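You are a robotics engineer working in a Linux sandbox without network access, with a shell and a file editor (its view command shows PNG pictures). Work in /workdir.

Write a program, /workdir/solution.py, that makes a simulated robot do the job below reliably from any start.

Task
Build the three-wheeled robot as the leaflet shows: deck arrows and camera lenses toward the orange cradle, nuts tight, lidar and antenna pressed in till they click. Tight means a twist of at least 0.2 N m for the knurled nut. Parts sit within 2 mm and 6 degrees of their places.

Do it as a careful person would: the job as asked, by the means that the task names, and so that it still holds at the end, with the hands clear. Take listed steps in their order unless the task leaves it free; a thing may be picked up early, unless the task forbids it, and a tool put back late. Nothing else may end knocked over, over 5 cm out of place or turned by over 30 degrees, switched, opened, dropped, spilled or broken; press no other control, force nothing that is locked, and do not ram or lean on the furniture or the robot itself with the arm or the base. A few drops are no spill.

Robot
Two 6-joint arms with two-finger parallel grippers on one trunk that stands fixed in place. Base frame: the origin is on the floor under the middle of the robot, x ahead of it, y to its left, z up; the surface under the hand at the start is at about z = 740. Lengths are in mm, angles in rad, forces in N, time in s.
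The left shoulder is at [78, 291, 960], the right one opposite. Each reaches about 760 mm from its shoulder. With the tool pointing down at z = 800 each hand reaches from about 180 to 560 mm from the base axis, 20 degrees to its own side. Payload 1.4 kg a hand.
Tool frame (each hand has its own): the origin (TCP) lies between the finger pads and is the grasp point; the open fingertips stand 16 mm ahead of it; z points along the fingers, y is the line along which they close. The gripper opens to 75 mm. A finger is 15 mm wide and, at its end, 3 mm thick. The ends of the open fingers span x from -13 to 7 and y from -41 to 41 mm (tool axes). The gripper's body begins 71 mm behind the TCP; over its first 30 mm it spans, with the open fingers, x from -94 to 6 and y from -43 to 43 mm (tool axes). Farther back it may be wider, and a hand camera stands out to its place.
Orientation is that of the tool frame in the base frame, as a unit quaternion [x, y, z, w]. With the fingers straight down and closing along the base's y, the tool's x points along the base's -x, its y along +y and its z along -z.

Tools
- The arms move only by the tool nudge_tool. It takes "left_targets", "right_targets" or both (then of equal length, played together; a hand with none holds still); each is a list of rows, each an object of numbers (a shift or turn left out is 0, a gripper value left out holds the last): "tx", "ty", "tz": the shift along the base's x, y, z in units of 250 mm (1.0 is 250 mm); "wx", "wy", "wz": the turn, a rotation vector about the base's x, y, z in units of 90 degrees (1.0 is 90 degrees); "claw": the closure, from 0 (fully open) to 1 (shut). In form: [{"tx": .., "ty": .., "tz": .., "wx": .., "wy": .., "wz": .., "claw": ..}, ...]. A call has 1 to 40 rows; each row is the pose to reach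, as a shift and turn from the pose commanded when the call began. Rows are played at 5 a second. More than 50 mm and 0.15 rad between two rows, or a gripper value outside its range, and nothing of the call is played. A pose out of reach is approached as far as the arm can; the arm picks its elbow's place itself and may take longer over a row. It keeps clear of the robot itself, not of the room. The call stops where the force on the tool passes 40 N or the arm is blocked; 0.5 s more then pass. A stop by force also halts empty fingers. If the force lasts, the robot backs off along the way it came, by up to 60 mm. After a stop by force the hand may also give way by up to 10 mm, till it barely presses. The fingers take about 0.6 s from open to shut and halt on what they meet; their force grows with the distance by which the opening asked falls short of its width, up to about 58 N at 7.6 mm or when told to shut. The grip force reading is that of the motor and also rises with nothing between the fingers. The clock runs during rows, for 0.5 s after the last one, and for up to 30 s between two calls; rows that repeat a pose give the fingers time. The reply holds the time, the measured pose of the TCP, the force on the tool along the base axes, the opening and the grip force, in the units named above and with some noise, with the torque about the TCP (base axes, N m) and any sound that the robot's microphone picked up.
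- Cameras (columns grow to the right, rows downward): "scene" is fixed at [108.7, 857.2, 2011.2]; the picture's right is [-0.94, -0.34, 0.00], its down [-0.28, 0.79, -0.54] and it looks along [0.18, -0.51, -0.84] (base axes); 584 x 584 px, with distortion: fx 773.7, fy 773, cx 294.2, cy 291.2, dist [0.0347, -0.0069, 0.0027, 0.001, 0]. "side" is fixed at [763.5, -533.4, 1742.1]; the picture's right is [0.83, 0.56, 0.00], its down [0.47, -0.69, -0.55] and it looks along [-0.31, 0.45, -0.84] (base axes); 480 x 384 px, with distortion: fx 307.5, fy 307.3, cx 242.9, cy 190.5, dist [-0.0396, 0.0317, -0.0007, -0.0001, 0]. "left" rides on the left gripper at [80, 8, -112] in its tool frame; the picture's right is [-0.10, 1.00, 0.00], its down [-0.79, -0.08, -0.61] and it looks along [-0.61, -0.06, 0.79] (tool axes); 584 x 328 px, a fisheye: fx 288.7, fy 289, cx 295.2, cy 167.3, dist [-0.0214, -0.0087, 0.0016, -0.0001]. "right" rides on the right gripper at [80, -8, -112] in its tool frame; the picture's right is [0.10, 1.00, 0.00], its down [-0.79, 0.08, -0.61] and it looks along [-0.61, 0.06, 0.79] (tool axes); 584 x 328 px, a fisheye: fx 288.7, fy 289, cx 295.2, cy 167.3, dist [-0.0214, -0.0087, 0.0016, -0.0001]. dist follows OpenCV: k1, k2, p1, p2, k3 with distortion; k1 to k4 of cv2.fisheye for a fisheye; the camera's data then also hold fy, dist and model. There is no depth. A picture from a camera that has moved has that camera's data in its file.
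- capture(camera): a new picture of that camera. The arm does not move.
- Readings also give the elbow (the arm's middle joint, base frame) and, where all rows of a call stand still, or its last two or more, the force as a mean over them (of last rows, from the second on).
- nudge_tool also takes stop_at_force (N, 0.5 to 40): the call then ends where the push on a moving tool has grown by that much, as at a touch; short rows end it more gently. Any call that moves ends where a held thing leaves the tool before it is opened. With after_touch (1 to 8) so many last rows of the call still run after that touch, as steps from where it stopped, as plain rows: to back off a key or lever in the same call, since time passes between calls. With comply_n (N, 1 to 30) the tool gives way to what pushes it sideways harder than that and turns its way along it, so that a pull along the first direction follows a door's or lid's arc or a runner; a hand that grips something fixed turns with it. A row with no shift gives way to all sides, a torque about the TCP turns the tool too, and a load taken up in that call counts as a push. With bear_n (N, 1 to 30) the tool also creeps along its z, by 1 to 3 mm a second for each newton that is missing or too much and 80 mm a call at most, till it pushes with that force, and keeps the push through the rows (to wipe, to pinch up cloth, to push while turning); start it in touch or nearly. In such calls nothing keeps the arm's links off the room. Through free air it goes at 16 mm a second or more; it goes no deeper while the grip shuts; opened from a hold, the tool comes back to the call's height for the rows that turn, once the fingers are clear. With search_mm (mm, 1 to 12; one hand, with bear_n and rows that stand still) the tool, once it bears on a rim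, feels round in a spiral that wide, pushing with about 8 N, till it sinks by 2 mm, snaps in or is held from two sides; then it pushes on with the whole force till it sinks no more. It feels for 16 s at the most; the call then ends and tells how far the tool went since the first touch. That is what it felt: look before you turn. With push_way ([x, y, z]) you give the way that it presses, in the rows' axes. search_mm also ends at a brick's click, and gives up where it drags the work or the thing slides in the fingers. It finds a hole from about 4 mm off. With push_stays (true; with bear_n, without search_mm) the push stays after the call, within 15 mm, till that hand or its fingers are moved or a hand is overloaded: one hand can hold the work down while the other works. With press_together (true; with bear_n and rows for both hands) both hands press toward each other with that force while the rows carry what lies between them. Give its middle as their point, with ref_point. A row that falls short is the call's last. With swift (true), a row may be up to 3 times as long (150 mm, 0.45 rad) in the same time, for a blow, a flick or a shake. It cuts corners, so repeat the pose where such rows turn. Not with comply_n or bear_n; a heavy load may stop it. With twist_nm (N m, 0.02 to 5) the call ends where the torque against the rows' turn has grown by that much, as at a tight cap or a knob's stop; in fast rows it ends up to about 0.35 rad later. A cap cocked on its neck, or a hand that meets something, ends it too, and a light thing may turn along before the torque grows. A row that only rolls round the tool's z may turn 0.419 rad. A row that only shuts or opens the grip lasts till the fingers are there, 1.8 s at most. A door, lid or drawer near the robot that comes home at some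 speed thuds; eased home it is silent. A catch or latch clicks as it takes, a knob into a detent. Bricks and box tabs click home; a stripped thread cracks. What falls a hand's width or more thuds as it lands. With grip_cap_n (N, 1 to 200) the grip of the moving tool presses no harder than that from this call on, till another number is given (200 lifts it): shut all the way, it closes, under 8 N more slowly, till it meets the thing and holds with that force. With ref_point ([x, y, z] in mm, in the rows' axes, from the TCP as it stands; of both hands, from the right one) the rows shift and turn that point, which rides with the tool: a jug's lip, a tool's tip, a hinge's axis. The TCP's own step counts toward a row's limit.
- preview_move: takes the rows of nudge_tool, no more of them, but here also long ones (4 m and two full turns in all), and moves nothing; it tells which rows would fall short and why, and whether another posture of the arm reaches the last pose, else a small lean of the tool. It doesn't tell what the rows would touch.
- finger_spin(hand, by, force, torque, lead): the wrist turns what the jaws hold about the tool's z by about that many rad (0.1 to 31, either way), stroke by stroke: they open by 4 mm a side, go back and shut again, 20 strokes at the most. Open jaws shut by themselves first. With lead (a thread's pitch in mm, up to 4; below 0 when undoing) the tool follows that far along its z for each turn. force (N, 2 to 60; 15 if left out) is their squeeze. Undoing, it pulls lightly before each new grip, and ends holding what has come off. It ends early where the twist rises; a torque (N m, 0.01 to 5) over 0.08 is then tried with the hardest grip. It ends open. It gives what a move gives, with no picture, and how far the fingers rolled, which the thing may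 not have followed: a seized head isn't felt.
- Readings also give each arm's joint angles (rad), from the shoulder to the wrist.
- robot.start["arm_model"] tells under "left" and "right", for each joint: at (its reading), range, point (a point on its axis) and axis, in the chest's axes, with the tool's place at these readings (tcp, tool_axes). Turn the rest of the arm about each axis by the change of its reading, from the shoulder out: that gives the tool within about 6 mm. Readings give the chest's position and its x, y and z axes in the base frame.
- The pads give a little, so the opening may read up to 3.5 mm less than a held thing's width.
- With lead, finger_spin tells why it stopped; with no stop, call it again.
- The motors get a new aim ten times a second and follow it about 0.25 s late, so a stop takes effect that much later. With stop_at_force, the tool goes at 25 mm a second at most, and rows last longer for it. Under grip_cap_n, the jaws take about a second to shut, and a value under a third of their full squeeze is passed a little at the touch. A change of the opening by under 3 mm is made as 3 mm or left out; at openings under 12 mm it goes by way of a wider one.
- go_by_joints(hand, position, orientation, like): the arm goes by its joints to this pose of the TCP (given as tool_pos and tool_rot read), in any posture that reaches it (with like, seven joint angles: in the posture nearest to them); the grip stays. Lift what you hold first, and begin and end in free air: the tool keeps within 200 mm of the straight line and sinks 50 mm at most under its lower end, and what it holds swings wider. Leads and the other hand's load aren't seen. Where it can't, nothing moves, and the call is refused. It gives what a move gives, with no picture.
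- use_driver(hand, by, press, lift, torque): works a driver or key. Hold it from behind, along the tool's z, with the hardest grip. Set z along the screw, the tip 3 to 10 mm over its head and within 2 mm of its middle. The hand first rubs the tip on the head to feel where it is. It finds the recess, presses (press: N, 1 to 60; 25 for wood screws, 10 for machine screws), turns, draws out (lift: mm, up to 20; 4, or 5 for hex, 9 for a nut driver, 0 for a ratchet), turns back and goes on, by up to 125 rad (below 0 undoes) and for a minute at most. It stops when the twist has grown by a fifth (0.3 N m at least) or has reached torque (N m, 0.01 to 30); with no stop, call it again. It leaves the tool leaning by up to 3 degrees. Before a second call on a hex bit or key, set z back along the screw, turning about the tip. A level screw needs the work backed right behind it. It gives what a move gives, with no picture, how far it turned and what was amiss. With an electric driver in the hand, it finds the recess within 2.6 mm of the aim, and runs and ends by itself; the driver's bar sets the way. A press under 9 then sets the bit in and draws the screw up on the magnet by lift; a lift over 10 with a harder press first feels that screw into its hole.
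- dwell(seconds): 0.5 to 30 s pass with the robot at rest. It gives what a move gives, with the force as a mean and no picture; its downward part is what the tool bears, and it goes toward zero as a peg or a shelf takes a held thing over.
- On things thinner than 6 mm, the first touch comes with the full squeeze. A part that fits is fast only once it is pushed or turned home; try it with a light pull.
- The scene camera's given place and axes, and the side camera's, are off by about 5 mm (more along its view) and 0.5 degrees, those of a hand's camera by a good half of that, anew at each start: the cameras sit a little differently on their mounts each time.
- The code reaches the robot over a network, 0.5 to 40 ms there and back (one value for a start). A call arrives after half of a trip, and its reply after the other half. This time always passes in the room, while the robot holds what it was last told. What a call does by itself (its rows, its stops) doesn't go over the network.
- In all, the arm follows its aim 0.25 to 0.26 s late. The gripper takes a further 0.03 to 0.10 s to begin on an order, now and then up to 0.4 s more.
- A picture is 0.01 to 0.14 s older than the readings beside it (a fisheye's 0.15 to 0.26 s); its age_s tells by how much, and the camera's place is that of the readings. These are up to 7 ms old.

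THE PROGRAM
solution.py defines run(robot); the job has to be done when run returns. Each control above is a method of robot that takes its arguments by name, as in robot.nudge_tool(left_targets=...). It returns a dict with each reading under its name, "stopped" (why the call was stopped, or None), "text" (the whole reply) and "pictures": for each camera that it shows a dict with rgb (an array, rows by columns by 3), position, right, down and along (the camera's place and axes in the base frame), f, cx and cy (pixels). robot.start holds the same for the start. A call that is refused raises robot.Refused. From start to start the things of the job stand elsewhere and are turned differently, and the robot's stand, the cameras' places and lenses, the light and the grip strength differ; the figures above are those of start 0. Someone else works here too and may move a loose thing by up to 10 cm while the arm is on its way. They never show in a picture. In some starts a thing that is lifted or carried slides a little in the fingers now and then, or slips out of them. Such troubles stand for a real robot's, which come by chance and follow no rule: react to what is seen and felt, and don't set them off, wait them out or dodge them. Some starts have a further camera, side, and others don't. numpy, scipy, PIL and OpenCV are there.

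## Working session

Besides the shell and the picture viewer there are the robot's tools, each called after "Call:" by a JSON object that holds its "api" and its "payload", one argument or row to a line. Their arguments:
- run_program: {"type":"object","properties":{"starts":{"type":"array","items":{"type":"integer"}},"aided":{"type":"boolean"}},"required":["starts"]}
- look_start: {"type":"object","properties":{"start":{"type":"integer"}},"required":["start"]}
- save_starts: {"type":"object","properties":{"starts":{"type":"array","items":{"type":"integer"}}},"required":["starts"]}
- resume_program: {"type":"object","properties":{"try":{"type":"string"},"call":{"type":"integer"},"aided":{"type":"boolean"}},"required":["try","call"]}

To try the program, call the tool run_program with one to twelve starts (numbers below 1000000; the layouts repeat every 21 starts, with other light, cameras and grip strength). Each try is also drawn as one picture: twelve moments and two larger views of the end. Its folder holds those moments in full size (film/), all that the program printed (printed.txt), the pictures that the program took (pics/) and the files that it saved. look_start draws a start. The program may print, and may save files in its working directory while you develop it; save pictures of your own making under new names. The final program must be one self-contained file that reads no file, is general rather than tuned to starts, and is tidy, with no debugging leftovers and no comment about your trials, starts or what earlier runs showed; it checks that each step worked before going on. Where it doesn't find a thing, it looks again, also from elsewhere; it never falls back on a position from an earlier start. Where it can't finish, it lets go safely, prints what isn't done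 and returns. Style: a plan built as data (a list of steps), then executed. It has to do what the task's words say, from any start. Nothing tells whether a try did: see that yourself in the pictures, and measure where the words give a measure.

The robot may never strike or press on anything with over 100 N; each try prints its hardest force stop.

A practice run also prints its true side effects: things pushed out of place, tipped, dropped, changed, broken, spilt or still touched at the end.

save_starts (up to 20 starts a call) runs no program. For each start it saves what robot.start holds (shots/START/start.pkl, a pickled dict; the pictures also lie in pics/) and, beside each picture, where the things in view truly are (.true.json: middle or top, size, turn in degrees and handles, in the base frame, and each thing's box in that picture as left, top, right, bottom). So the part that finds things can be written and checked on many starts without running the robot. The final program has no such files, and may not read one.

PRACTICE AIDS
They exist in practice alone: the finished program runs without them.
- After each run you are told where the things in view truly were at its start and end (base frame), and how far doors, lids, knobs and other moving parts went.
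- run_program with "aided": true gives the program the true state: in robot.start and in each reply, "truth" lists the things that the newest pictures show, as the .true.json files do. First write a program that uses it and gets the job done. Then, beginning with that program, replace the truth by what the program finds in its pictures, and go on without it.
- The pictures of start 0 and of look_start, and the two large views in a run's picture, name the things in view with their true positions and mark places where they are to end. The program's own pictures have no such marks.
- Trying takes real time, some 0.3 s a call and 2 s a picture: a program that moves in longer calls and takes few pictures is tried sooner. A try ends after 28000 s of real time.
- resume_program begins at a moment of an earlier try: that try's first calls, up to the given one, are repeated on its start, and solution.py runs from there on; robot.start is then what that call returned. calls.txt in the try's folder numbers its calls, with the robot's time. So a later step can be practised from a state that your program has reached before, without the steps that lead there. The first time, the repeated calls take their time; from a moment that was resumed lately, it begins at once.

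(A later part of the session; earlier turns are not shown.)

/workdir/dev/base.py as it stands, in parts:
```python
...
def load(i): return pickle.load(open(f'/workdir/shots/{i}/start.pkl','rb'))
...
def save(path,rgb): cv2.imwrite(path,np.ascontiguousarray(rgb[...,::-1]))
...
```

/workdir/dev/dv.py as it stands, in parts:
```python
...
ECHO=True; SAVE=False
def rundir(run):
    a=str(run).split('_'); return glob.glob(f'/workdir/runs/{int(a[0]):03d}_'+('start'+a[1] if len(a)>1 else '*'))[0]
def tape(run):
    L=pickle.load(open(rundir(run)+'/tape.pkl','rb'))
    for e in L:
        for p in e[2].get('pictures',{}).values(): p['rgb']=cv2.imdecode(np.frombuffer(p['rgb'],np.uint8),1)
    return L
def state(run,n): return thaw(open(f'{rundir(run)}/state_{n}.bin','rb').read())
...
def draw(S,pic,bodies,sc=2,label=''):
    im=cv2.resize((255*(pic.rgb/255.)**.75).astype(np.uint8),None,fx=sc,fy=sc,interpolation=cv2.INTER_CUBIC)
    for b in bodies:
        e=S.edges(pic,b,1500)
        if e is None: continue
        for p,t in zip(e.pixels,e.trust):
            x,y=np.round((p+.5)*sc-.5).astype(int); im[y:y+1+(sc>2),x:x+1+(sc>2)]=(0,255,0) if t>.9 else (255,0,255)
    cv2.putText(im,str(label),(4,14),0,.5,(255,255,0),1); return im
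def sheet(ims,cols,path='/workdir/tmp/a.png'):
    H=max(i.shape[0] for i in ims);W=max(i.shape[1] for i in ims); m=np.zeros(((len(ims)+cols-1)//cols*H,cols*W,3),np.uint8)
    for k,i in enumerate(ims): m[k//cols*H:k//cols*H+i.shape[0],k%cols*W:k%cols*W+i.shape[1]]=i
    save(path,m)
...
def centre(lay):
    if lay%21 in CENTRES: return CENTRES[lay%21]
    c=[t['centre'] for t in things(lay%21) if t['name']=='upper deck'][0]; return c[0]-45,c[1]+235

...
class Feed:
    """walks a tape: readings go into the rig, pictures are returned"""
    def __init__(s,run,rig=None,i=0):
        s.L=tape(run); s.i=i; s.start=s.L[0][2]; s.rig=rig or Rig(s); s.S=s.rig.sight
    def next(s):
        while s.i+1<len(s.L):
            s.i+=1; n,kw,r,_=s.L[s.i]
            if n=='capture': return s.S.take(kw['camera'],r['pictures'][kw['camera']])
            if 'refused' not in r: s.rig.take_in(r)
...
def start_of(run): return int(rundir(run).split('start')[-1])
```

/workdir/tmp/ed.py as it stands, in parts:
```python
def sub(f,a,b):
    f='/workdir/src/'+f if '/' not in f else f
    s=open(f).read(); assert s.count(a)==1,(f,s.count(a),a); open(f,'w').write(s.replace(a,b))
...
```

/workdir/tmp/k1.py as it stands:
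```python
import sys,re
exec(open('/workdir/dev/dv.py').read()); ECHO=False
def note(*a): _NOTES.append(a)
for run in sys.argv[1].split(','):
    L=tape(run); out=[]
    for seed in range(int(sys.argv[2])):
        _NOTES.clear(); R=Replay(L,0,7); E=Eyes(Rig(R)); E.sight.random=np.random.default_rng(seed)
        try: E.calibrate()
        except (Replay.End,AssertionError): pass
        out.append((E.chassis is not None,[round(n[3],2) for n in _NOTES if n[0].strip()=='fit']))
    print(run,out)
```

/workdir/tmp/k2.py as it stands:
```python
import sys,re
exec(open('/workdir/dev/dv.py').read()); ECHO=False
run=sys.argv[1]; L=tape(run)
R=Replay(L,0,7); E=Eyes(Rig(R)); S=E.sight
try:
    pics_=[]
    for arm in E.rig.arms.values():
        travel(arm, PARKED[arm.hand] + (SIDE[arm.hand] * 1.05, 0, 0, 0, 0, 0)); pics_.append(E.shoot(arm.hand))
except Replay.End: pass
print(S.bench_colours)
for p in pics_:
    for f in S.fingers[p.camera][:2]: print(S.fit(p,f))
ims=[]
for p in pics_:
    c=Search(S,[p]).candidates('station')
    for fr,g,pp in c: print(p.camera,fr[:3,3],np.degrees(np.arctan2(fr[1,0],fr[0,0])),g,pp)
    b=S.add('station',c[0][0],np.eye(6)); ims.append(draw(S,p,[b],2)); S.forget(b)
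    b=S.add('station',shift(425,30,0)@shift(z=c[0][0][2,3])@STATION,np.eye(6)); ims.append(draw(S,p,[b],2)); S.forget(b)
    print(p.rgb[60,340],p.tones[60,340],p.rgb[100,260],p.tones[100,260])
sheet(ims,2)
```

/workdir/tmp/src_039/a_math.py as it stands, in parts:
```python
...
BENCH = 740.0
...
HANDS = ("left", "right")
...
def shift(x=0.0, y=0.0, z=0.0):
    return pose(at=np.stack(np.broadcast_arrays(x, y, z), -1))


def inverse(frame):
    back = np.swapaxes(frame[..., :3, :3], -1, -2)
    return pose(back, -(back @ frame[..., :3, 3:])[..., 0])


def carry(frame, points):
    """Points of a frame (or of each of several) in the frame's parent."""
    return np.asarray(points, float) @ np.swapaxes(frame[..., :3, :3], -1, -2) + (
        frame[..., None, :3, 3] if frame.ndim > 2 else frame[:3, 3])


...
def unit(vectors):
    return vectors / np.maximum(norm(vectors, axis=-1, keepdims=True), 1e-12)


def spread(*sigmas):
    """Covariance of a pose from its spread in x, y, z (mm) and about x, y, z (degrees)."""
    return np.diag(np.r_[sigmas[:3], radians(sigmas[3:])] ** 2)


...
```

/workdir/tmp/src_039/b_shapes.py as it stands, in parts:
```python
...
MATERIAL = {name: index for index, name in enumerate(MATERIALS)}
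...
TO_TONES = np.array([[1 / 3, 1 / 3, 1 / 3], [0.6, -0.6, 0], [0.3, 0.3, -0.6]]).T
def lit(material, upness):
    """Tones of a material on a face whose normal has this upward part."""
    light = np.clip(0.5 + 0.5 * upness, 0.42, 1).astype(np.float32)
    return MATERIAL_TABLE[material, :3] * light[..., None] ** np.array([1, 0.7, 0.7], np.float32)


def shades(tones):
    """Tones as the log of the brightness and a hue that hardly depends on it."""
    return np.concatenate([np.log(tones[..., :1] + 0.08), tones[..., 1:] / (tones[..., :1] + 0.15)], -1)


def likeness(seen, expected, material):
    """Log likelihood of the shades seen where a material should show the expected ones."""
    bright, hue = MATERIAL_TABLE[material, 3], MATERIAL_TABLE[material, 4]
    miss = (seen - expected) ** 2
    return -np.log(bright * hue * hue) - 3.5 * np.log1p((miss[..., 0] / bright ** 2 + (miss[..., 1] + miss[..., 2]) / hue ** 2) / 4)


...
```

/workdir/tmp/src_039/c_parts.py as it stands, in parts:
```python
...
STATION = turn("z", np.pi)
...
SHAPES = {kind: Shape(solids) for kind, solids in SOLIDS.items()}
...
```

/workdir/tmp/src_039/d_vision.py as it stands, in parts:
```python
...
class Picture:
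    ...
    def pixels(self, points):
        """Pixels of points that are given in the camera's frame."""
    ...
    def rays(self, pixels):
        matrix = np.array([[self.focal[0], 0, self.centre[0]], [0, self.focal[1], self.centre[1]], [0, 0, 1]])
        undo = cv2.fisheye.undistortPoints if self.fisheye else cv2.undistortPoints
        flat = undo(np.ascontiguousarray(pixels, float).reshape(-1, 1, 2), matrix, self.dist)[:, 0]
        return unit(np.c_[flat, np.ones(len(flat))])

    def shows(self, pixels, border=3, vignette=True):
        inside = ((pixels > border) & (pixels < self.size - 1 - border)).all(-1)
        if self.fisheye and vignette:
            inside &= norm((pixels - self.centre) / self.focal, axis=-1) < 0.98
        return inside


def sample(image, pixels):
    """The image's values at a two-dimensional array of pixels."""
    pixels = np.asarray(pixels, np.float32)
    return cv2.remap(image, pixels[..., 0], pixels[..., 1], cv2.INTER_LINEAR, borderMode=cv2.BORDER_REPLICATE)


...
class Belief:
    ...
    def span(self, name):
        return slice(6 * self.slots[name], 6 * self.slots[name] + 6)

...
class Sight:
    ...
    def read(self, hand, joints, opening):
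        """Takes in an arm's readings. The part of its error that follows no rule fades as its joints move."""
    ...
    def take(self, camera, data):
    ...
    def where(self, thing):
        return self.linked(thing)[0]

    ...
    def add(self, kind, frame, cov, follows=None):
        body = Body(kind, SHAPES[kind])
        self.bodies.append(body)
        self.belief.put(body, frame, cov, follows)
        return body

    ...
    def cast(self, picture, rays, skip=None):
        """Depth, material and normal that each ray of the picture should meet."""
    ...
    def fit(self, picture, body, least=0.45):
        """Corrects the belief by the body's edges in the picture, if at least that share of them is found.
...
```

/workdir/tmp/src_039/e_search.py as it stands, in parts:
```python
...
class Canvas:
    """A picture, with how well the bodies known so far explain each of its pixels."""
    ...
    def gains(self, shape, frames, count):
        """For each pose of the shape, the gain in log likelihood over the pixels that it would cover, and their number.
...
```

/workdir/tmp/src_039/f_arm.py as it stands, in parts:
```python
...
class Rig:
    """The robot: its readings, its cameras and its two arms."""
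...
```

View /workdir/tmp/a.png

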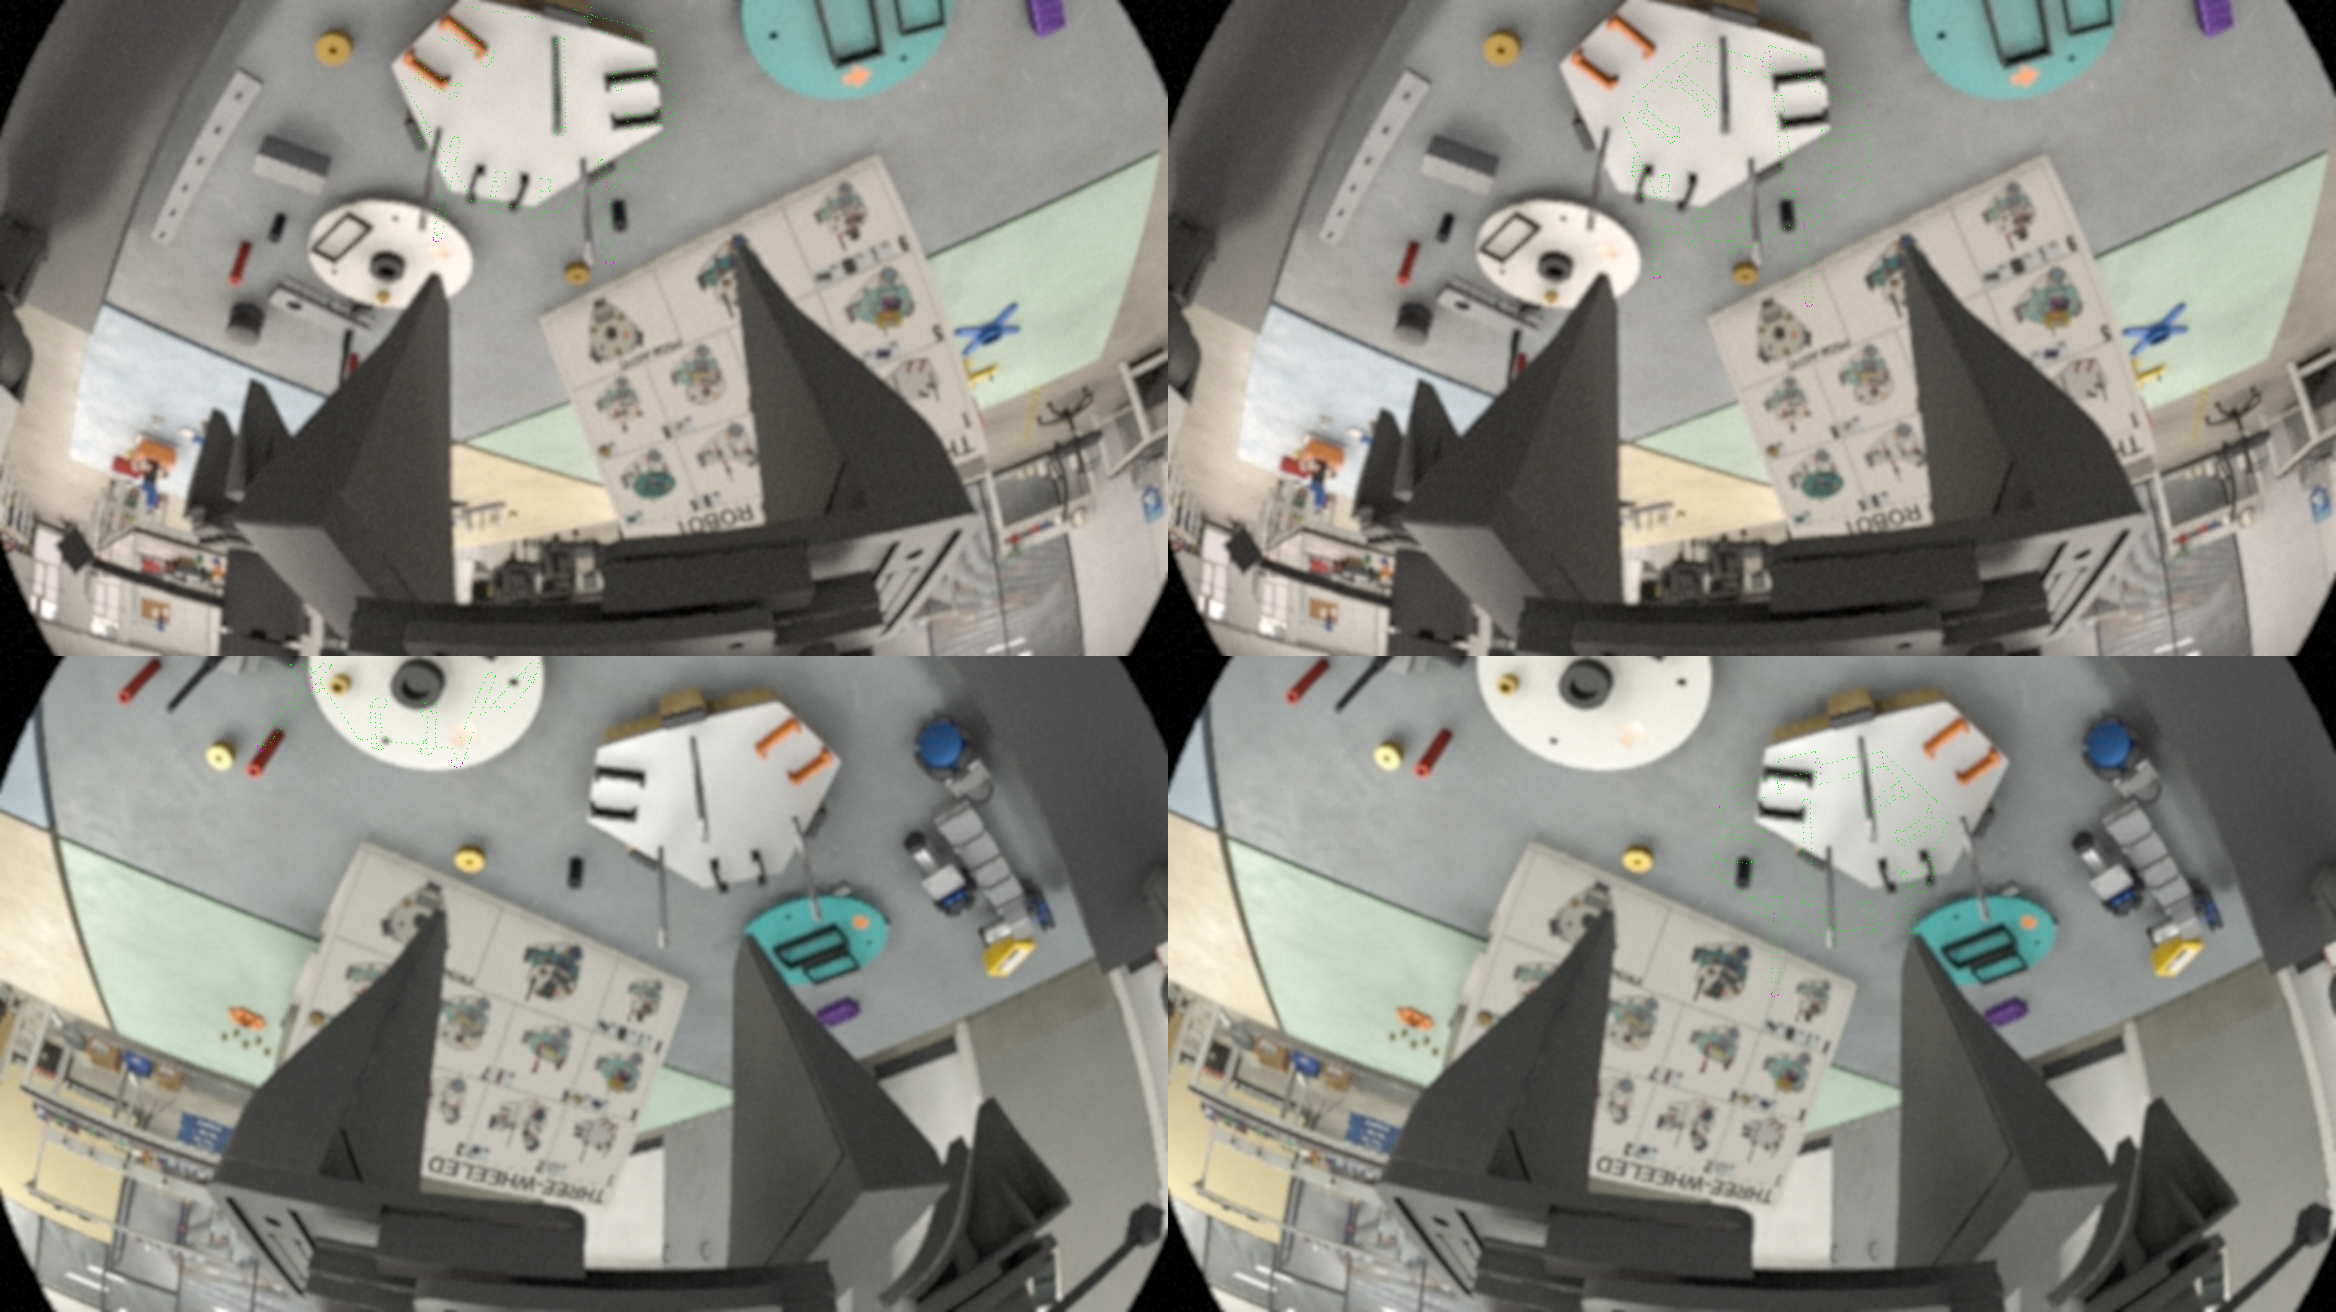

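```bash
cd /workdir; sed -n 1,60p src/b_shapes.py; cat > tmp/k3.py <<'E'
import sys,re
exec(open('/workdir/dev/dv.py').read()); ECHO=False
L=tape('039')
for i,pts,b in ((3,[(240,55),(255,30),(300,25),(260,75)],[137,138.5,133]),(6,[(330,60),(370,60),(340,85),(365,40),(190,20),(240,30)],[141,145,139])):
    im=list(L[i][2]['pictures'].values())[0]['rgb']
    for x,y in pts: print(i,x,y,im[y,x],im[y,x]/np.array(b)@TO_TONES)
E
python tmp/k3.py
```

```text
# ---------------------------------------------------------------- shapes

# Tones of a face that looks up (brightness and two colour differences, the bench being 1, 0, 0), then
# how much its brightness and its hue vary.
MATERIALS = {
    "unknown": (0.85, 0.01, 0.02, 0.6, 0.08), "bench": (1, 0, 0, 0.13, 0.016), "shadow": (0.8, 0, 0, 0.16, 0.018),
    "gloom": (0.6, 0, 0, 0.35, 0.02), "fixture": (1.13, 0.01, 0.01, 0.22, 0.016), "gripper": (0.55, 0.01, 0.01, 0.3, 0.02),
    "black": (0.47, 0, 0, 0.3, 0.02), "ink": (0.28, 0, -0.01, 0.3, 0.03), "dark": (0.6, 0, 0, 0.2, 0.018),
    "hole": (0.3, 0.01, 0.02, 0.65, 0.06), "rubber": (0.43, 0, -0.01, 0.32, 0.035), "rim": (0.4, -0.07, -0.04, 0.45, 0.08),
    "steel": (1.05, 0.01, 0, 0.33, 0.016), "alloy": (1.4, 0.02, 0.01, 0.24, 0.016), "case": (0.8, 0, 0, 0.2, 0.018),
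    "plate": (1.68, 0.04, 0.03, 0.16, 0.02), "white": (1.72, 0.04, 0.05, 0.14, 0.02), "label": (1.6, 0.03, 0.05, 0.35, 0.05),
    "paper": (1.55, 0.07, 0.1, 0.28, 0.025), "wood": (0.86, 0.1, 0.21, 0.28, 0.04), "teal": (0.97, -0.33, -0.16, 0.16, 0.06),
    "orange": (1.07, 0.48, 0.52, 0.25, 0.1), "red": (0.67, 0.5, 0.3, 0.22, 0.1), "brass": (1.05, 0.17, 0.45, 0.33, 0.07),
    "yellow": (1.34, 0.21, 0.72, 0.18, 0.08), "purple": (0.78, 0.16, -0.26, 0.22, 0.04),
    "fins": (0.66, 0.15, -0.25, 0.25, 0.04), "blue": (0.55, -0.1, -0.24, 0.25, 0.1),
}
MATERIAL = {name: index for index, name in enumerate(MATERIALS)}
MATERIAL_TABLE = np.array(list(MATERIALS.values()), np.float32)
TO_TONES = np.array([[1 / 3, 1 / 3, 1 / 3], [0.6, -0.6, 0], [0.3, 0.3, -0.6]]).T


def lit(material, upness):
    """Tones of a material on a face whose normal has this upward part."""
    light = np.clip(0.5 + 0.5 * upness, 0.42, 1).astype(np.float32)
    return MATERIAL_TABLE[material, :3] * light[..., None] ** np.array([1, 0.7, 0.7], np.float32)


def shades(tones):
    """Tones as the log of the brightness and a hue that hardly depends on it."""
    return np.concatenate([np.log(tones[..., :1] + 0.08), tones[..., 1:] / (tones[..., :1] + 0.15)], -1)


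def likeness(seen, expected, material):
    """Log likelihood of the shades seen where a material should show the expected ones."""
    bright, hue = MATERIAL_TABLE[material, 3], MATERIAL_TABLE[material, 4]
    miss = (seen - expected) ** 2
    return -np.log(bright * hue * hue) - 3.5 * np.log1p((miss[..., 0] / bright ** 2 + (miss[..., 1] + miss[..., 2]) / hue ** 2) / 4)


def prism(outline, bottom, top, material):
    return np.array([(x, y, z) for z in (bottom, top) for x, y in outline], float), material


def box(xs, ys, zs, material):
    return prism(list(itertools.product(xs, ys)), *zs, material)


def cylinder(radius, bottom, top, material, at=(0, 0), top_radius=None, sides=24):
    angles = np.arange(sides) * 2 * np.pi / sides
    ring = np.c_[np.cos(angles), np.sin(angles), 0 * angles] * 2 / (1 + np.cos(np.pi / sides))
    return np.vstack([ring * radius + (*at, bottom), ring * (top_radius or radius) + (*at, top)]), material


def moved(frame, solids):
    return [(carry(frame, points), material) for points, material in solids]


def threefold(solids):
    return [solid for k in range(3) for solid in moved(turn("z", k * 2 * np.pi / 3), solids)]

3 240 55 [212 204 196] [1.5  0.04 0.02]
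3 255 30 [209 201 193] [1.48 0.04 0.02]
3 300 25 [221 215 205] [1.57 0.04 0.02]
3 260 75 [214 206 198] [1.51 0.04 0.02]
6 330 60 [224 227 219] [1.58 0.01 0.  ]
6 370 60 [195 194 188] [1.36 0.03 0.  ]
6 340 85 [191 191 186] [ 1.34  0.02 -0.  ]
6 365 40 [211 211 205] [1.48 0.02 0.  ]
6 190 20 [223 222 210] [1.54 0.03 0.03]
6 240 30 [235 233 218] [1.61 0.04 0.04]
```

```bash
cd /workdir; ls shots | tr '\n' ' '; cat dev/base.py | head -50; ls runs; sed -n 60,120p dev/dv.py
```

```text
0 1 10 11 12 13 14 15 16 17 18 19 2 20 21 22 23 24 25 26 27 28 29 3 30 31 32 33 34 35 36 37 38 39 4 5 6 7 8 9 import pickle,json,glob,numpy as np,cv2
from scipy.spatial.transform import Rotation as Rot
def load(i): return pickle.load(open(f'/workdir/shots/{i}/start.pkl','rb'))
def things(i):
    out={}
    for f in glob.glob(f'/workdir/shots/{i}/pics/*.true.json'):
        for t in json.load(open(f))['things']:
            out[(t['name'],tuple(t['centre']))]=t
    return list(out.values())
def loadpic(path):
    d=json.load(open(path[:-4]+'.json')); d['rgb']=cv2.imread(path)[...,::-1].copy(); return d
def camT(p):
    R=np.array([p['right'],p['down'],p['along']],float).T
    u,_,v=np.linalg.svd(R); T=np.eye(4); T[:3,:3]=u@v; T[:3,3]=p['position']; return T
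def proj(p,X,T=None):
    if T is None: T=camT(p)
    c=(np.asarray(X,float)-T[:3,3])@T[:3,:3]
    k=p['dist']
    if p['model']=='fisheye':
        r=np.hypot(c[...,0],c[...,1])+1e-9; th=np.arctan2(r,c[...,2]); t2=th*th
        d=th*(1+t2*(k[0]+t2*(k[1]+t2*(k[2]+t2*k[3]))))/r
        x,y=c[...,0]*d,c[...,1]*d
    else:
        x,y=c[...,0]/c[...,2],c[...,1]/c[...,2]; r2=x*x+y*y
        g=1+r2*(k[0]+r2*(k[1]+r2*k[4]))
        x,y=x*g+2*k[2]*x*y+k[3]*(r2+2*x*x), y*g+k[2]*(r2+2*y*y)+2*k[3]*x*y
    return np.stack([x*p['f']+p['cx'],y*p['fy']+p['cy']],-1)
def ortho(p,z,x0,x1,y0,y1,s=1.0,T=None):
    xs=np.arange(x1,x0,-1/s); ys=np.arange(y1,y0,-1/s)
    X,Y=np.meshgrid(xs,ys,indexing='ij')
    uv=proj(p,np.stack([X,Y,np.full_like(X,z)],-1),T).astype(np.float32)
    return cv2.remap(p['rgb'],uv[...,0],uv[...,1],cv2.INTER_CUBIC)
def save(path,rgb): cv2.imwrite(path,np.ascontiguousarray(rgb[...,::-1]))
def rays(p,uv):
    uv=np.asarray(uv,float); x=(uv[...,0]-p['cx'])/p['f']; y=(uv[...,1]-p['cy'])/p['fy']; k=p['dist']
    if p['model']=='fisheye':
        d=np.hypot(x,y)+1e-12; th=d.copy()
        for _ in range(8): t2=th*th; th=d/(1+t2*(k[0]+t2*(k[1]+t2*(k[2]+t2*k[3]))))
        return np.stack([x/d*np.sin(th),y/d*np.sin(th),np.cos(th)],-1)
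    a,b=x.copy(),y.copy()
    for _ in range(8):
        r2=a*a+b*b; g=1+r2*(k[0]+r2*(k[1]+r2*k[4]))
        a,b=(x-2*k[2]*a*b-k[3]*(r2+2*a*a))/g,(y-k[2]*(r2+2*b*b)-2*k[3]*a*b)/g
    v=np.stack([a,b,np.ones_like(a)],-1); return v/np.linalg.norm(v,axis=-1,keepdims=True)
def runlog(run): return pickle.load(open(glob.glob(f'/workdir/runs/{run}*/log.pkl')[0],'rb'))
def pics(run): return [e for e in runlog(run) if e['kind']=='pic']
003_start21
004_start0
005_start12
006_start9
007_start38
008_start38
009_start17
010_start10
010_start2
010_start7
011_start10
011_start2
012_start0
012_start10
012_start12
012_start13
012_start3
012_start5
012_start7
012_start9
013_start14
014_start14
015_start14
016_start14
017_start14
018_start14
019_start14
020_start14
021_start14
022_start14
023_start14
024_start14
025_start14
026_start14
027_start11
028_start16
029_start16
030_start14
031_start13
032_start13
033_start13
034_start13
035_start95
036_start95
037_start115
038_start115
039_start138
        s.L=tape(run); s.i=i; s.start=s.L[0][2]; s.rig=rig or Rig(s); s.S=s.rig.sight
    def next(s):
        while s.i+1<len(s.L):
            s.i+=1; n,kw,r,_=s.L[s.i]
            if n=='capture': return s.S.take(kw['camera'],r['pictures'][kw['camera']])
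            if 'refused' not in r: s.rig.take_in(r)
def last_state(run):
    return state(run,max(int(f.split('_')[-1][:-4]) for f in glob.glob(rundir(run)+'/state_*.bin')))
def start_of(run): return int(rundir(run).split('start')[-1])
```

```bash
cd /workdir; cat > tmp/k4.py <<'E'
import sys,re
exec(open('/workdir/dev/dv.py').read()); ECHO=False
import base
rows=[]
starts=[(i,load(i)) for i in sorted(map(int,os.listdir('shots')))]+[(start_of(r),tape(r)[0][2]) for r in ('035','037','039')]
for i,st in starts:
    class R: start=st; Refused=Exception
    rig=Rig(R); S=rig.sight; c=centre(i); S.station=shift(*c,BENCH)
    out=[]
    for cam in ('left','right','scene','side'):
        if cam not in st['pictures']: out.append(' '*26); continue
        p=S.take(cam,st['pictures'][cam]); T=inverse(S.where(p)); b=S.bench_colours.get(cam,np.zeros(3)); v=[]
        for pts in ([(c[0]+45+x,c[1]-235+y,756) for x in range(-60,61,6) for y in range(-60,61,6) if 25<np.hypot(x,y)<62],[(c[0]+x,c[1]+y,770) for x in range(-50,51,5) for y in range(-50,51,5) if np.hypot(x,y)<50],
                    [(c[0]+45+x,c[1]+235+y,756) for x in range(-60,61,6) for y in range(-60,61,6) if 25<np.hypot(x,y)<62]):
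            P=carry(T,np.array(pts,float)); px=p.pixels(P); ok=p.shows(px)&(S.cast(p,unit(P))[0]>norm(P,axis=1)-5)
            v.append(np.percentile(sample(p.tones,px[None])[0][ok,0],65) if ok.sum()>60 else np.nan)
        out.append(f'{b.mean():4.0f} w {v[0]:.2f} p {v[1]:.2f} t {v[2]:.2f}'); rows.append((i,HANDS.index(cam) if cam in HANDS else 2,b.mean(),*v))
    print(f'{i:3d}',' | '.join(out))
np.save('tmp/k4.npy',np.array(rows))
E
python tmp/k4.py
```

```text
  0  148 w 1.66 p 1.60 t 1.05 |  130 w 0.96 p 1.34 t 0.84 |  134 w nan p nan t 0.85 |  111 w 1.82 p 1.91 t 0.80
  1  131 w nan p 1.94 t nan |  117 w 1.92 p 1.75 t 0.97 |  127 w 1.79 p 1.62 t 0.78 |  113 w 1.84 p 1.59 t 0.97
  2  129 w 1.48 p nan t nan |  103 w nan p 1.34 t 1.02 |  129 w 1.78 p 1.78 t 0.89 |  110 w 1.82 p 1.36 t nan
  3  135 w 1.55 p 1.89 t 0.95 |  116 w 1.08 p 1.19 t 1.02 |  140 w 1.74 p 1.45 t 0.76 |  128 w nan p nan t 0.79
  4  118 w 1.92 p 1.73 t 1.04 |  110 w 1.46 p 1.35 t 0.67 |  127 w 1.64 p 1.66 t 0.80 |  141 w 1.63 p 1.72 t nan
  5  121 w 1.46 p nan t 0.85 |  122 w nan p 1.28 t 1.06 |  137 w 1.73 p 1.86 t 0.93 |  137 w 1.64 p nan t 0.78
  6  166 w 1.53 p 1.54 t 1.00 |  156 w 0.97 p 1.21 t 0.99 |  157 w 1.50 p 1.35 t 0.91 |  148 w 1.59 p nan t 0.77
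  7   99 w 1.93 p nan t nan |  110 w nan p 1.45 t 1.02 |  115 w 1.86 p 1.85 t 0.96 |  122 w 1.73 p nan t 0.94
  8  146 w 1.67 p 1.75 t 0.98 |  113 w 1.69 p 1.27 t 0.96 |  153 w 1.66 p 1.32 t 0.86 |  150 w nan p 1.42 t 0.83
  9  124 w nan p 1.97 t nan |  126 w nan p 1.26 t 0.89 |  135 w 1.77 p 1.63 t 0.88 |  143 w 1.71 p 1.34 t 0.86
 10  131 w 1.78 p 1.84 t nan |  128 w nan p 1.27 t 0.92 |  129 w 1.68 p 1.41 t 0.94 |  131 w 1.72 p 1.62 t 0.80
 11  131 w 1.79 p 1.68 t 1.00 |  143 w 1.69 p 1.34 t 0.83 |  128 w nan p nan t 0.76 |  139 w 1.74 p 1.29 t 0.74
 12  119 w 1.75 p 1.81 t 1.01 |  143 w 1.60 p 1.76 t 0.92 |  131 w 1.60 p nan t 0.84 |  120 w 1.62 p 1.72 t 0.89
 13   97 w 1.61 p 2.07 t nan |  111 w nan p 1.24 t 0.79 |  129 w 1.76 p 1.56 t 0.91 |  112 w 1.79 p 1.50 t 0.86
 14  117 w 1.78 p 1.64 t 1.02 |  124 w 1.75 p 1.27 t 0.77 |  144 w 1.54 p nan t 0.80 |  135 w 1.75 p 1.77 t 0.94
 15  126 w 0.88 p 2.02 t 1.05 |  116 w nan p 1.29 t 0.88 |  137 w 1.75 p 1.40 t 0.80 |  123 w 1.71 p nan t 0.95
 16  135 w 1.78 p 1.61 t 0.98 |  138 w 1.71 p 1.25 t 0.88 |  148 w 1.69 p 1.50 t 0.78 |  151 w 1.56 p 1.50 t 0.75
 17  121 w 1.85 p 1.87 t 0.89 |  127 w 1.72 p 1.15 t 0.73 |  125 w 1.78 p 1.26 t 0.86 |  152 w nan p 1.52 t 0.86
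 18  137 w 1.71 p 1.76 t 1.08 |  134 w nan p 1.40 t 0.88 |  152 w 1.64 p 1.26 t nan |  145 w 1.69 p 1.37 t 0.90
 19  107 w 1.99 p 1.65 t 1.00 |  114 w 1.82 p 1.26 t 0.85 |  128 w 1.87 p 1.40 t 0.68 |  125 w 1.77 p nan t 0.68
 20  144 w 1.39 p 1.59 t nan |  151 w nan p 1.37 t 0.95 |  152 w 1.67 p 1.52 t 0.85 |  158 w 1.57 p 1.46 t 0.85
 21  147 w 1.50 p 1.59 t 1.03 |  138 w 0.95 p 1.32 t 0.91 |  150 w nan p 1.40 t nan |  154 w 1.61 p 1.62 t 0.97
 22  118 w nan p 2.02 t nan |  110 w nan p 1.04 t 0.98 |  126 w 1.75 p 1.54 t 0.84 |  128 w 1.71 p 1.75 t 1.06
 23  115 w 1.65 p nan t 1.09 |  122 w nan p 1.35 t 1.01 |  127 w 1.73 p 1.45 t 0.86 |  136 w 1.75 p 1.57 t 0.88
 24  145 w 1.72 p 1.75 t 0.91 |  138 w 0.94 p 1.21 t 0.98 |  168 w 1.51 p 1.16 t 0.72 |  179 w nan p 1.29 t nan
 25  126 w 1.93 p 1.88 t 1.11 |  123 w 1.73 p 2.07 t 0.76 |  146 w 1.56 p 1.37 t nan |  142 w 1.58 p 1.75 t 0.81
 26  131 w 1.20 p 1.88 t nan |  149 w nan p 1.29 t 1.02 |  134 w 1.58 p nan t 0.90 |  143 w 1.71 p 1.66 t 0.87
 27  117 w 1.83 p 1.72 t 0.98 |  120 w 0.99 p 1.35 t 1.00 |  122 w 1.78 p 1.92 t 0.83 |  133 w nan p nan t 0.75
 28  103 w 1.45 p 1.64 t 1.03 |  161 w 1.57 p 1.59 t 0.99 |  158 w 1.61 p 1.53 t nan |  154 w 1.62 p 1.52 t 1.01
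 29  132 w 1.69 p 1.81 t 0.97 |  138 w 1.62 p 1.26 t 0.96 |  146 w 1.69 p 1.58 t 0.91 |  160 w nan p nan t 0.83
 30  131 w nan p 1.89 t nan |  117 w nan p nan t 1.02 |  123 w 1.76 p 1.82 t 0.97 |  126 w 1.77 p 1.86 t 0.90
 31  171 w nan p 1.49 t nan |  153 w nan p 1.27 t 0.97 |  163 w 1.56 p 1.51 t 0.78 |  191 w 1.33 p 1.33 t 0.98
 32  118 w 1.74 p 1.76 t 0.90 |  117 w 1.68 p 1.37 t 0.75 |  123 w nan p nan t 0.72 |  126 w 1.91 p 1.57 t 0.71
 33  108 w 1.90 p 1.92 t 1.02 |  111 w 1.95 p 1.20 t 0.90 |  124 w 1.82 p 1.15 t 0.91 |  135 w 1.60 p 1.27 t 0.86
 34  139 w 1.62 p 1.73 t nan |  155 w nan p 1.18 t 0.76 |  162 w 1.56 p 1.52 t 0.84 |  148 w 1.57 p 1.46 t 0.89
 35  117 w 1.81 p 1.76 t 1.06 |  124 w 1.73 p 1.33 t 0.77 |  124 w 1.85 p 1.76 t 0.83 |  136 w nan p nan t 0.80
 36  137 w 0.97 p 1.86 t 1.01 |  115 w 1.86 p 1.88 t 0.88 |  138 w 1.66 p 1.67 t 0.88 |  132 w 1.76 p 1.30 t 0.89
 37  155 w 1.64 p 1.64 t 0.97 |  123 w 1.59 p 1.20 t 0.90 |  152 w 1.68 p 1.31 t 0.87 |  152 w nan p 1.51 t 0.86
 38  150 w 1.69 p 1.55 t 0.96 |  147 w 1.66 p 1.23 t 0.67 |  146 w 1.66 p 1.43 t 0.80 |  146 w 1.69 p nan t 0.76
 39  117 w 1.85 p 1.92 t 1.08 |  116 w nan p 1.39 t 0.91 |  125 w 1.83 p 1.55 t 0.82 |  133 w 1.64 p nan t 1.01
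 95  120 w 1.74 p 1.74 t 0.90 |  119 w 1.66 p 1.33 t 0.77 |  127 w 1.84 p 1.52 t 0.69 |  122 w 1.78 p 1.87 t 0.81
115  129 w 1.93 p 1.80 t nan |  130 w nan p 1.25 t 0.96 |  129 w 1.78 p 1.76 t 0.90 |  145 w 1.69 p 1.44 t 0.81
138  123 w 1.82 p 1.78 t 1.02 |  126 w 1.74 p 1.75 t 0.91 |  139 w 1.57 p nan t nan |  126 w 1.64 p 1.72 t 0.93
```

```bash
cd /workdir; cat tmp/ed.py; cat > tmp/k5.py <<'E'
# plate statistics over runs: tones of pixels cast as plate, after feeding the shoot pipeline
import sys,re
exec(open('/workdir/dev/dv.py').read()); ECHO=False
for run in sys.argv[1].split(','):
    st=sorted(int(f.split('_')[-1][:-4]) for f in glob.glob(rundir(run)+'/state_*.bin'))
    E=state(run,st[0]); F=Feed(run); S=F.S; old=E.sight
    ch=S.add('station',old.where(E.chassis),spread(1,1,.1,.1,.1,.5)); S.station=old.station
    for h in HANDS:
        for b in ('zero','base','mount','sag','play'): S.belief.values[h,b]=old.belief.values[h,b]; S.belief.cov[S.belief.span((h,b)),S.belief.span((h,b))]*=0.02
    out=[]
    while (p:=F.next()) and F.i<st[0]:
        sh=S.fit(p,ch)
        if not sh: continue
        px=np.stack(np.meshgrid(*(np.arange(3,n,3) for n in p.size)),-1).reshape(-1,2); px=px[p.shows(px)]
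        d,m,n=S.cast(p,p.rays(px)); ok=(m==MATERIAL['plate'])&(n[:,2]>.9)
        if ok.sum()<60: continue
        t=p.tones[px[ok,1],px[ok,0]]; v=S.where(p)[:3,3]-S.where(ch)[:3,3]
        out.append(f"{p.camera[0]}{np.degrees(np.arctan2(v[1],v[0])):.0f}/{np.degrees(np.arcsin(unit(v)[2])):.0f}:{np.median(t[:,0]):.2f},{np.median(t[:,1]):.2f},{np.median(t[:,2]):.2f}")
    print(run,' '.join(out))
E
python tmp/k5.py 027,028,031,035,037
```

```text
def sub(f,a,b):
    f='/workdir/src/'+f if '/' not in f else f
    s=open(f).read(); assert s.count(a)==1,(f,s.count(a),a); open(f,'w').write(s.replace(a,b))
def between(f,a,b,new):
    f='/workdir/src/'+f if '/' not in f else f
    s=open(f).read(); i=s.index(a); j=s.index(b,i) if b else len(s); open(f,'w').write(s[:i]+new+s[j:])Traceback (most recent call last):
  File "/workdir/tmp/k5.py", line 6, in <module>
    E=state(run,st[0]); F=Feed(run); S=F.S; old=E.sight
                          ~~~~^^^^^
  File "<string>", line 60, in __init__
  File "/workdir/src/f_arm.py", line 225, in __init__
    self.troubles = Trouble, robot.Refused, ValueError, LookupError
                             ^^^^^^^^^^^^^
AttributeError: 'Feed' object has no attribute 'Refused'
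```

```bash
cd /workdir; python - <<'E'
exec(open('tmp/ed.py').read())
sub('/workdir/dev/dv.py','''    """walks a tape: readings go into the rig, pictures are returned"""
''','''    """walks a tape: readings go into the rig, pictures are returned"""
    class Refused(Exception): pass
''')
E
python tmp/k5.py 027,028,031,035,037
```

```text
027 l134/48:1.50,0.04,0.03 r-142/50:1.71,0.05,0.01 l174/69:1.83,0.06,0.02 l134/63:1.54,0.05,0.03 l86/51:1.67,0.04,-0.01 r-123/64:1.57,0.06,0.03 r-139/62:1.83,0.05,0.02 r148/54:1.62,0.04,0.02 l125/40:1.52,0.05,0.04 r-125/41:1.44,0.03,0.02 r-113/29:1.28,0.02,0.01 r-94/26:1.09,0.02,0.01 r-68/43:1.47,0.02,0.00
028 l134/48:1.45,0.02,0.01 r-141/50:1.65,0.03,0.02 l-175/66:1.80,0.04,0.02 l123/68:1.61,0.05,0.03 l89/49:1.56,0.02,0.00 r-66/63:1.66,0.05,0.03 r-148/65:1.63,0.02,0.01 r172/52:1.79,0.05,0.03 l132/35:1.49,0.04,0.02 l124/30:1.64,0.03,0.02 r-158/51:1.77,0.04,0.02 s-66/43:1.51,0.03,0.01
031 l158/45:1.78,0.04,0.02 r-137/40:1.44,0.03,0.02 l177/60:1.95,0.03,0.02 l145/66:1.60,0.02,0.02 l92/50:1.61,0.04,0.03 r-101/68:1.61,0.04,0.02 r-141/56:1.79,0.04,0.02 r160/51:1.78,0.04,0.04 l151/42:1.79,0.03,0.03 l118/32:1.68,0.03,0.01 l81/57:1.64,0.05,0.03 r-103/29:1.19,0.02,0.02 s112/39:1.50,0.03,0.02
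035 l135/48:1.51,0.03,0.03 r-141/50:1.76,0.05,0.02 l-180/65:1.90,0.06,0.03 l144/63:1.58,0.04,0.03 l75/51:1.87,0.04,0.04 r-96/59:1.60,0.04,0.03 r-154/67:1.74,0.03,0.02 r154/52:1.66,0.04,0.02 l139/41:1.58,0.05,0.03 l104/32:1.56,0.05,0.03 l83/32:1.44,0.05,0.03 l66/47:1.33,0.09,0.04 r-138/40:1.67,0.03,0.03 r-82/78:1.82,0.02,-0.02 s-65/42:1.48,0.03,0.01
037 l159/45:1.65,0.02,0.01 r-139/39:1.46,0.03,0.01 l-156/62:1.83,0.05,0.01 l168/59:1.73,0.04,0.02 l107/49:1.46,0.02,0.01 r-94/57:1.58,0.04,0.02 r-141/53:1.73,0.04,0.02 r-179/55:1.87,0.06,0.01 l131/40:1.57,0.03,0.02 r179/57:1.89,0.04,0.00 s-57/49:1.76,0.04,0.01
```

```bash
cd /workdir; cat >> tmp/k2.py <<'E'
p=pics_[1]; C=Canvas(S,p)
fr=np.array([shift(x,y,BENCH)@STATION for x in range(320,430,4) for y in range(-20,90,4)])
g,a=C.gains(SHAPES['station'],fr,700); k=g.argmax(); print(fr[k][:3,3],g[k],a[k]); k=(g/a).argmax(); print(fr[k][:3,3],g[k],a[k])
b=S.add('station',fr[k],spread(4,4,.1,.1,.1,3)); ECHO=True
for h in HANDS: S.belief.cov[S.belief.span((h,'zero')),S.belief.span((h,'zero'))]*=.5
print(S.fit(p,b)); print(S.where(b)[:3,3], np.degrees(S.belief.values['right','zero']))
px=np.stack(np.meshgrid(*(np.arange(0,n,1) for n in p.size)),-1).reshape(-1,2); px=px[p.shows(px)]
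d,m,n=S.cast(p,p.rays(px)); d2,m2,n2=S.cast(p,p.rays(px),b); t=p.tones[px[:,1],px[:,0]]
for name in ('plate','black','orange','wood','steel','dark'):
    ok=(m==MATERIAL[name])&(d<d2-1e-3)
    gain=likeness(shades(t[ok]),shades(lit(m[ok],n[ok,2])),m[ok])-C.layers[px[ok,1],px[ok,0],3]
    print(name,ok.sum(),np.median(t[ok],0),np.percentile(t[ok,0],[10,90]),np.clip(gain,-4,6).mean(),np.bincount(m2[ok])[:6])
sheet([draw(S,p,[b],3)],1)
E
python tmp/k2.py 039 | tail -14
```

```text
right [ 370.05 -238.7   740.01] 147.67872584801853 2020.0706556336227 0.5520970063575489
right [ 365.47 -252.98  740.01] -176.44791482969538 1424.435738639674 0.48021703236465724
[216 218 211] [1.52 0.02 0.  ] [135 140 136] [ 0.97 -0.   -0.01]
[352.  20. 740.] -3069.501955896206 10337.310131983342
[352.  20. 740.] -3069.501955896206 10337.310131983342
[0 1s]    fit right station 0.61 320 (0.62 8153.90) moved [ 2.97  1.91 -7.95 -1.07  1.52  3.1 ] sd [24.32 20.02 12.88  2.    2.32  3.54]
0.6074262717672017
[353.9   21.59 740.  ] [-0.03 -0.22 -0.04 -1.28  0.09  0.34]
plate 7018 [1.33 0.02 0.  ] [1.09 1.58] 0.548309 [   0 7018]
black 499 [0.51 0.01 0.  ] [0.21 0.91] 1.421089 [  0 499]
orange 361 [0.75 0.27 0.26] [0.53 1.  ] 2.7526093 [  0 361]
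wood 736 [0.52 0.07 0.13] [0.39 0.61] 4.590622 [  0 736]
steel 617 [ 0.74  0.01 -0.  ] [0.58 1.05] -0.3456925 [  0 617]
dark 365 [ 0.48  0.01 -0.  ] [0.35 0.68] 1.7188052 [  0 365]
```

```bash
cd /workdir; python - <<'E'
exec(open('tmp/ed.py').read())
sub('b_shapes.py','"plate": (1.68, 0.04, 0.03, 0.16, 0.02)','"plate": (1.5, 0.03, 0.015, 0.19, 0.016)')
E
python tmp/k2.py 039 | tail -19;  python tmp/k1.py 039,027,028,031,035,037 4
```

```text
left [347.51  35.86 740.01] 165.60701517117693 12226.281702266728 1.2385602216471319
left [344.97  36.08 740.01] -169.43553472822018 9566.226218362735 0.9874885496654375
left [338.68  44.5  740.01] -144.1757726177286 9222.876308020059 0.9935379481138737
[123 122 118] [0.89 0.01 0.  ] [119 116 109] [0.84 0.02 0.02]
right [ 312.46 -240.    740.  ] -155.62247140516166 1491.4904492679846 2.0117300490414203
right [ 314.35 -258.11  740.  ] -131.28785941988352 529.0317355743347 1.6601158321645262
right [ 403.42 -236.84  740.01] -170.39615716929438 1593.4676852720734 0.28706784712850963
[216 218 211] [1.52 0.02 0.  ] [135 140 136] [ 0.97 -0.   -0.01]
[352.  20. 740.] 3585.444719822155 10337.310131983342
[352.  20. 740.] 3585.444719822155 10337.310131983342
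[0 1s]    fit right station 0.61 320 (1.37 8154.72) moved [ 2.98  2.08 -7.87 -1.04  1.45  3.09] sd [24.3  19.99 12.89  1.99  2.32  3.54]
0.611964594139241
[353.83  21.57 740.  ] [-0.03 -0.21 -0.05 -1.2   0.08  0.36]
plate 7018 [1.33 0.02 0.  ] [1.08 1.58] 1.7262847 [   0 7018]
black 499 [0.51 0.01 0.  ] [0.21 0.93] 1.4127424 [  0 499]
orange 360 [0.74 0.27 0.26] [0.53 1.01] 2.8141959 [  0 360]
wood 734 [0.52 0.07 0.13] [0.39 0.61] 4.596944 [  0 734]
steel 619 [ 0.74  0.01 -0.  ] [0.58 1.07] -0.34860405 [  0 619]
dark 363 [ 0.47  0.01 -0.  ] [0.35 0.68] 1.7401594 [  0 363]
039 [(True, [np.float64(0.68), np.float64(0.06), np.float64(0.68), np.float64(0.07), np.float64(0.7), np.float64(0.63), np.float64(0.04), np.float64(0.55), np.float64(0.07), np.float64(0.7), np.float64(0.61)]), (True, [np.float64(0.69), np.float64(0.63), np.float64(0.06), np.float64(0.71), np.float64(0.59), np.float64(0.09), np.float64(0.17), np.float64(0.07), np.float64(0.69), np.float64(0.61), np.float64(0.1), np.float64(0.7), np.float64(0.6)]), (True, [np.float64(0.71), np.float64(0.63), np.float64(0.07), np.float64(0.69), np.float64(0.61), np.float64(0.07), np.float64(0.71), np.float64(0.61), np.float64(0.05), np.float64(0.68), np.float64(0.61), np.float64(0.07), np.float64(0.7), np.float64(0.6)]), (True, [np.float64(0.71), np.float64(0.62), np.float64(0.07), np.float64(0.18), np.float64(0.06), np.float64(0.71), np.float64(0.59), np.float64(0.08), np.float64(0.68), np.float64(0.58), np.float64(0.07), np.float64(0.7), np.float64(0.62)])]
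027 [(True, [np.float64(0.73), np.float64(0.75)]), (True, [np.float64(0.73), np.float64(0.71)]), (True, [np.float64(0.71), np.float64(0.74)]), (True, [np.float64(0.74), np.float64(0.63), np.float64(0.69), np.float64(0.72)])]
028 [(True, [np.float64(0.74), np.float64(0.66), np.float64(0.64), np.float64(0.78), np.float64(0.67), np.float64(0.63), np.float64(0.75), np.float64(0.66)]), (True, [np.float64(0.74), np.float64(0.58), np.float64(0.66), np.float64(0.77), np.float64(0.67), np.float64(0.66), np.float64(0.76), np.float64(0.65)]), (True, [np.float64(0.76), np.float64(0.57), np.float64(0.62), np.float64(0.75), np.float64(0.63), np.float64(0.62), np.float64(0.75), np.float64(0.6), np.float64(0.64), np.float64(0.76)]), (True, [np.float64(0.74), np.float64(0.66), np.float64(0.06), np.float64(0.76), np.float64(0.62), np.float64(0.09), np.float64(0.72), np.float64(0.67)])]
031 [(True, [np.float64(0.82), np.float64(0.75)]), (True, [np.float64(0.79), np.float64(0.77)]), (True, [np.float64(0.81), np.float64(0.79)]), (True, [np.float64(0.8), np.float64(0.77)])]
035 [(True, [np.float64(0.76), np.float64(0.73)]), (True, [np.float64(0.75), np.float64(0.75)]), (True, [np.float64(0.75), np.float64(0.73)]), (True, [np.float64(0.73), np.float64(0.71)])]
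037 [(True, [np.float64(0.75), np.float64(0.73)]), (True, [np.float64(0.77), np.float64(0.71)]), (True, [np.float64(0.73), np.float64(0.73)]), (True, [np.float64(0.76), np.float64(0.74)])]
```

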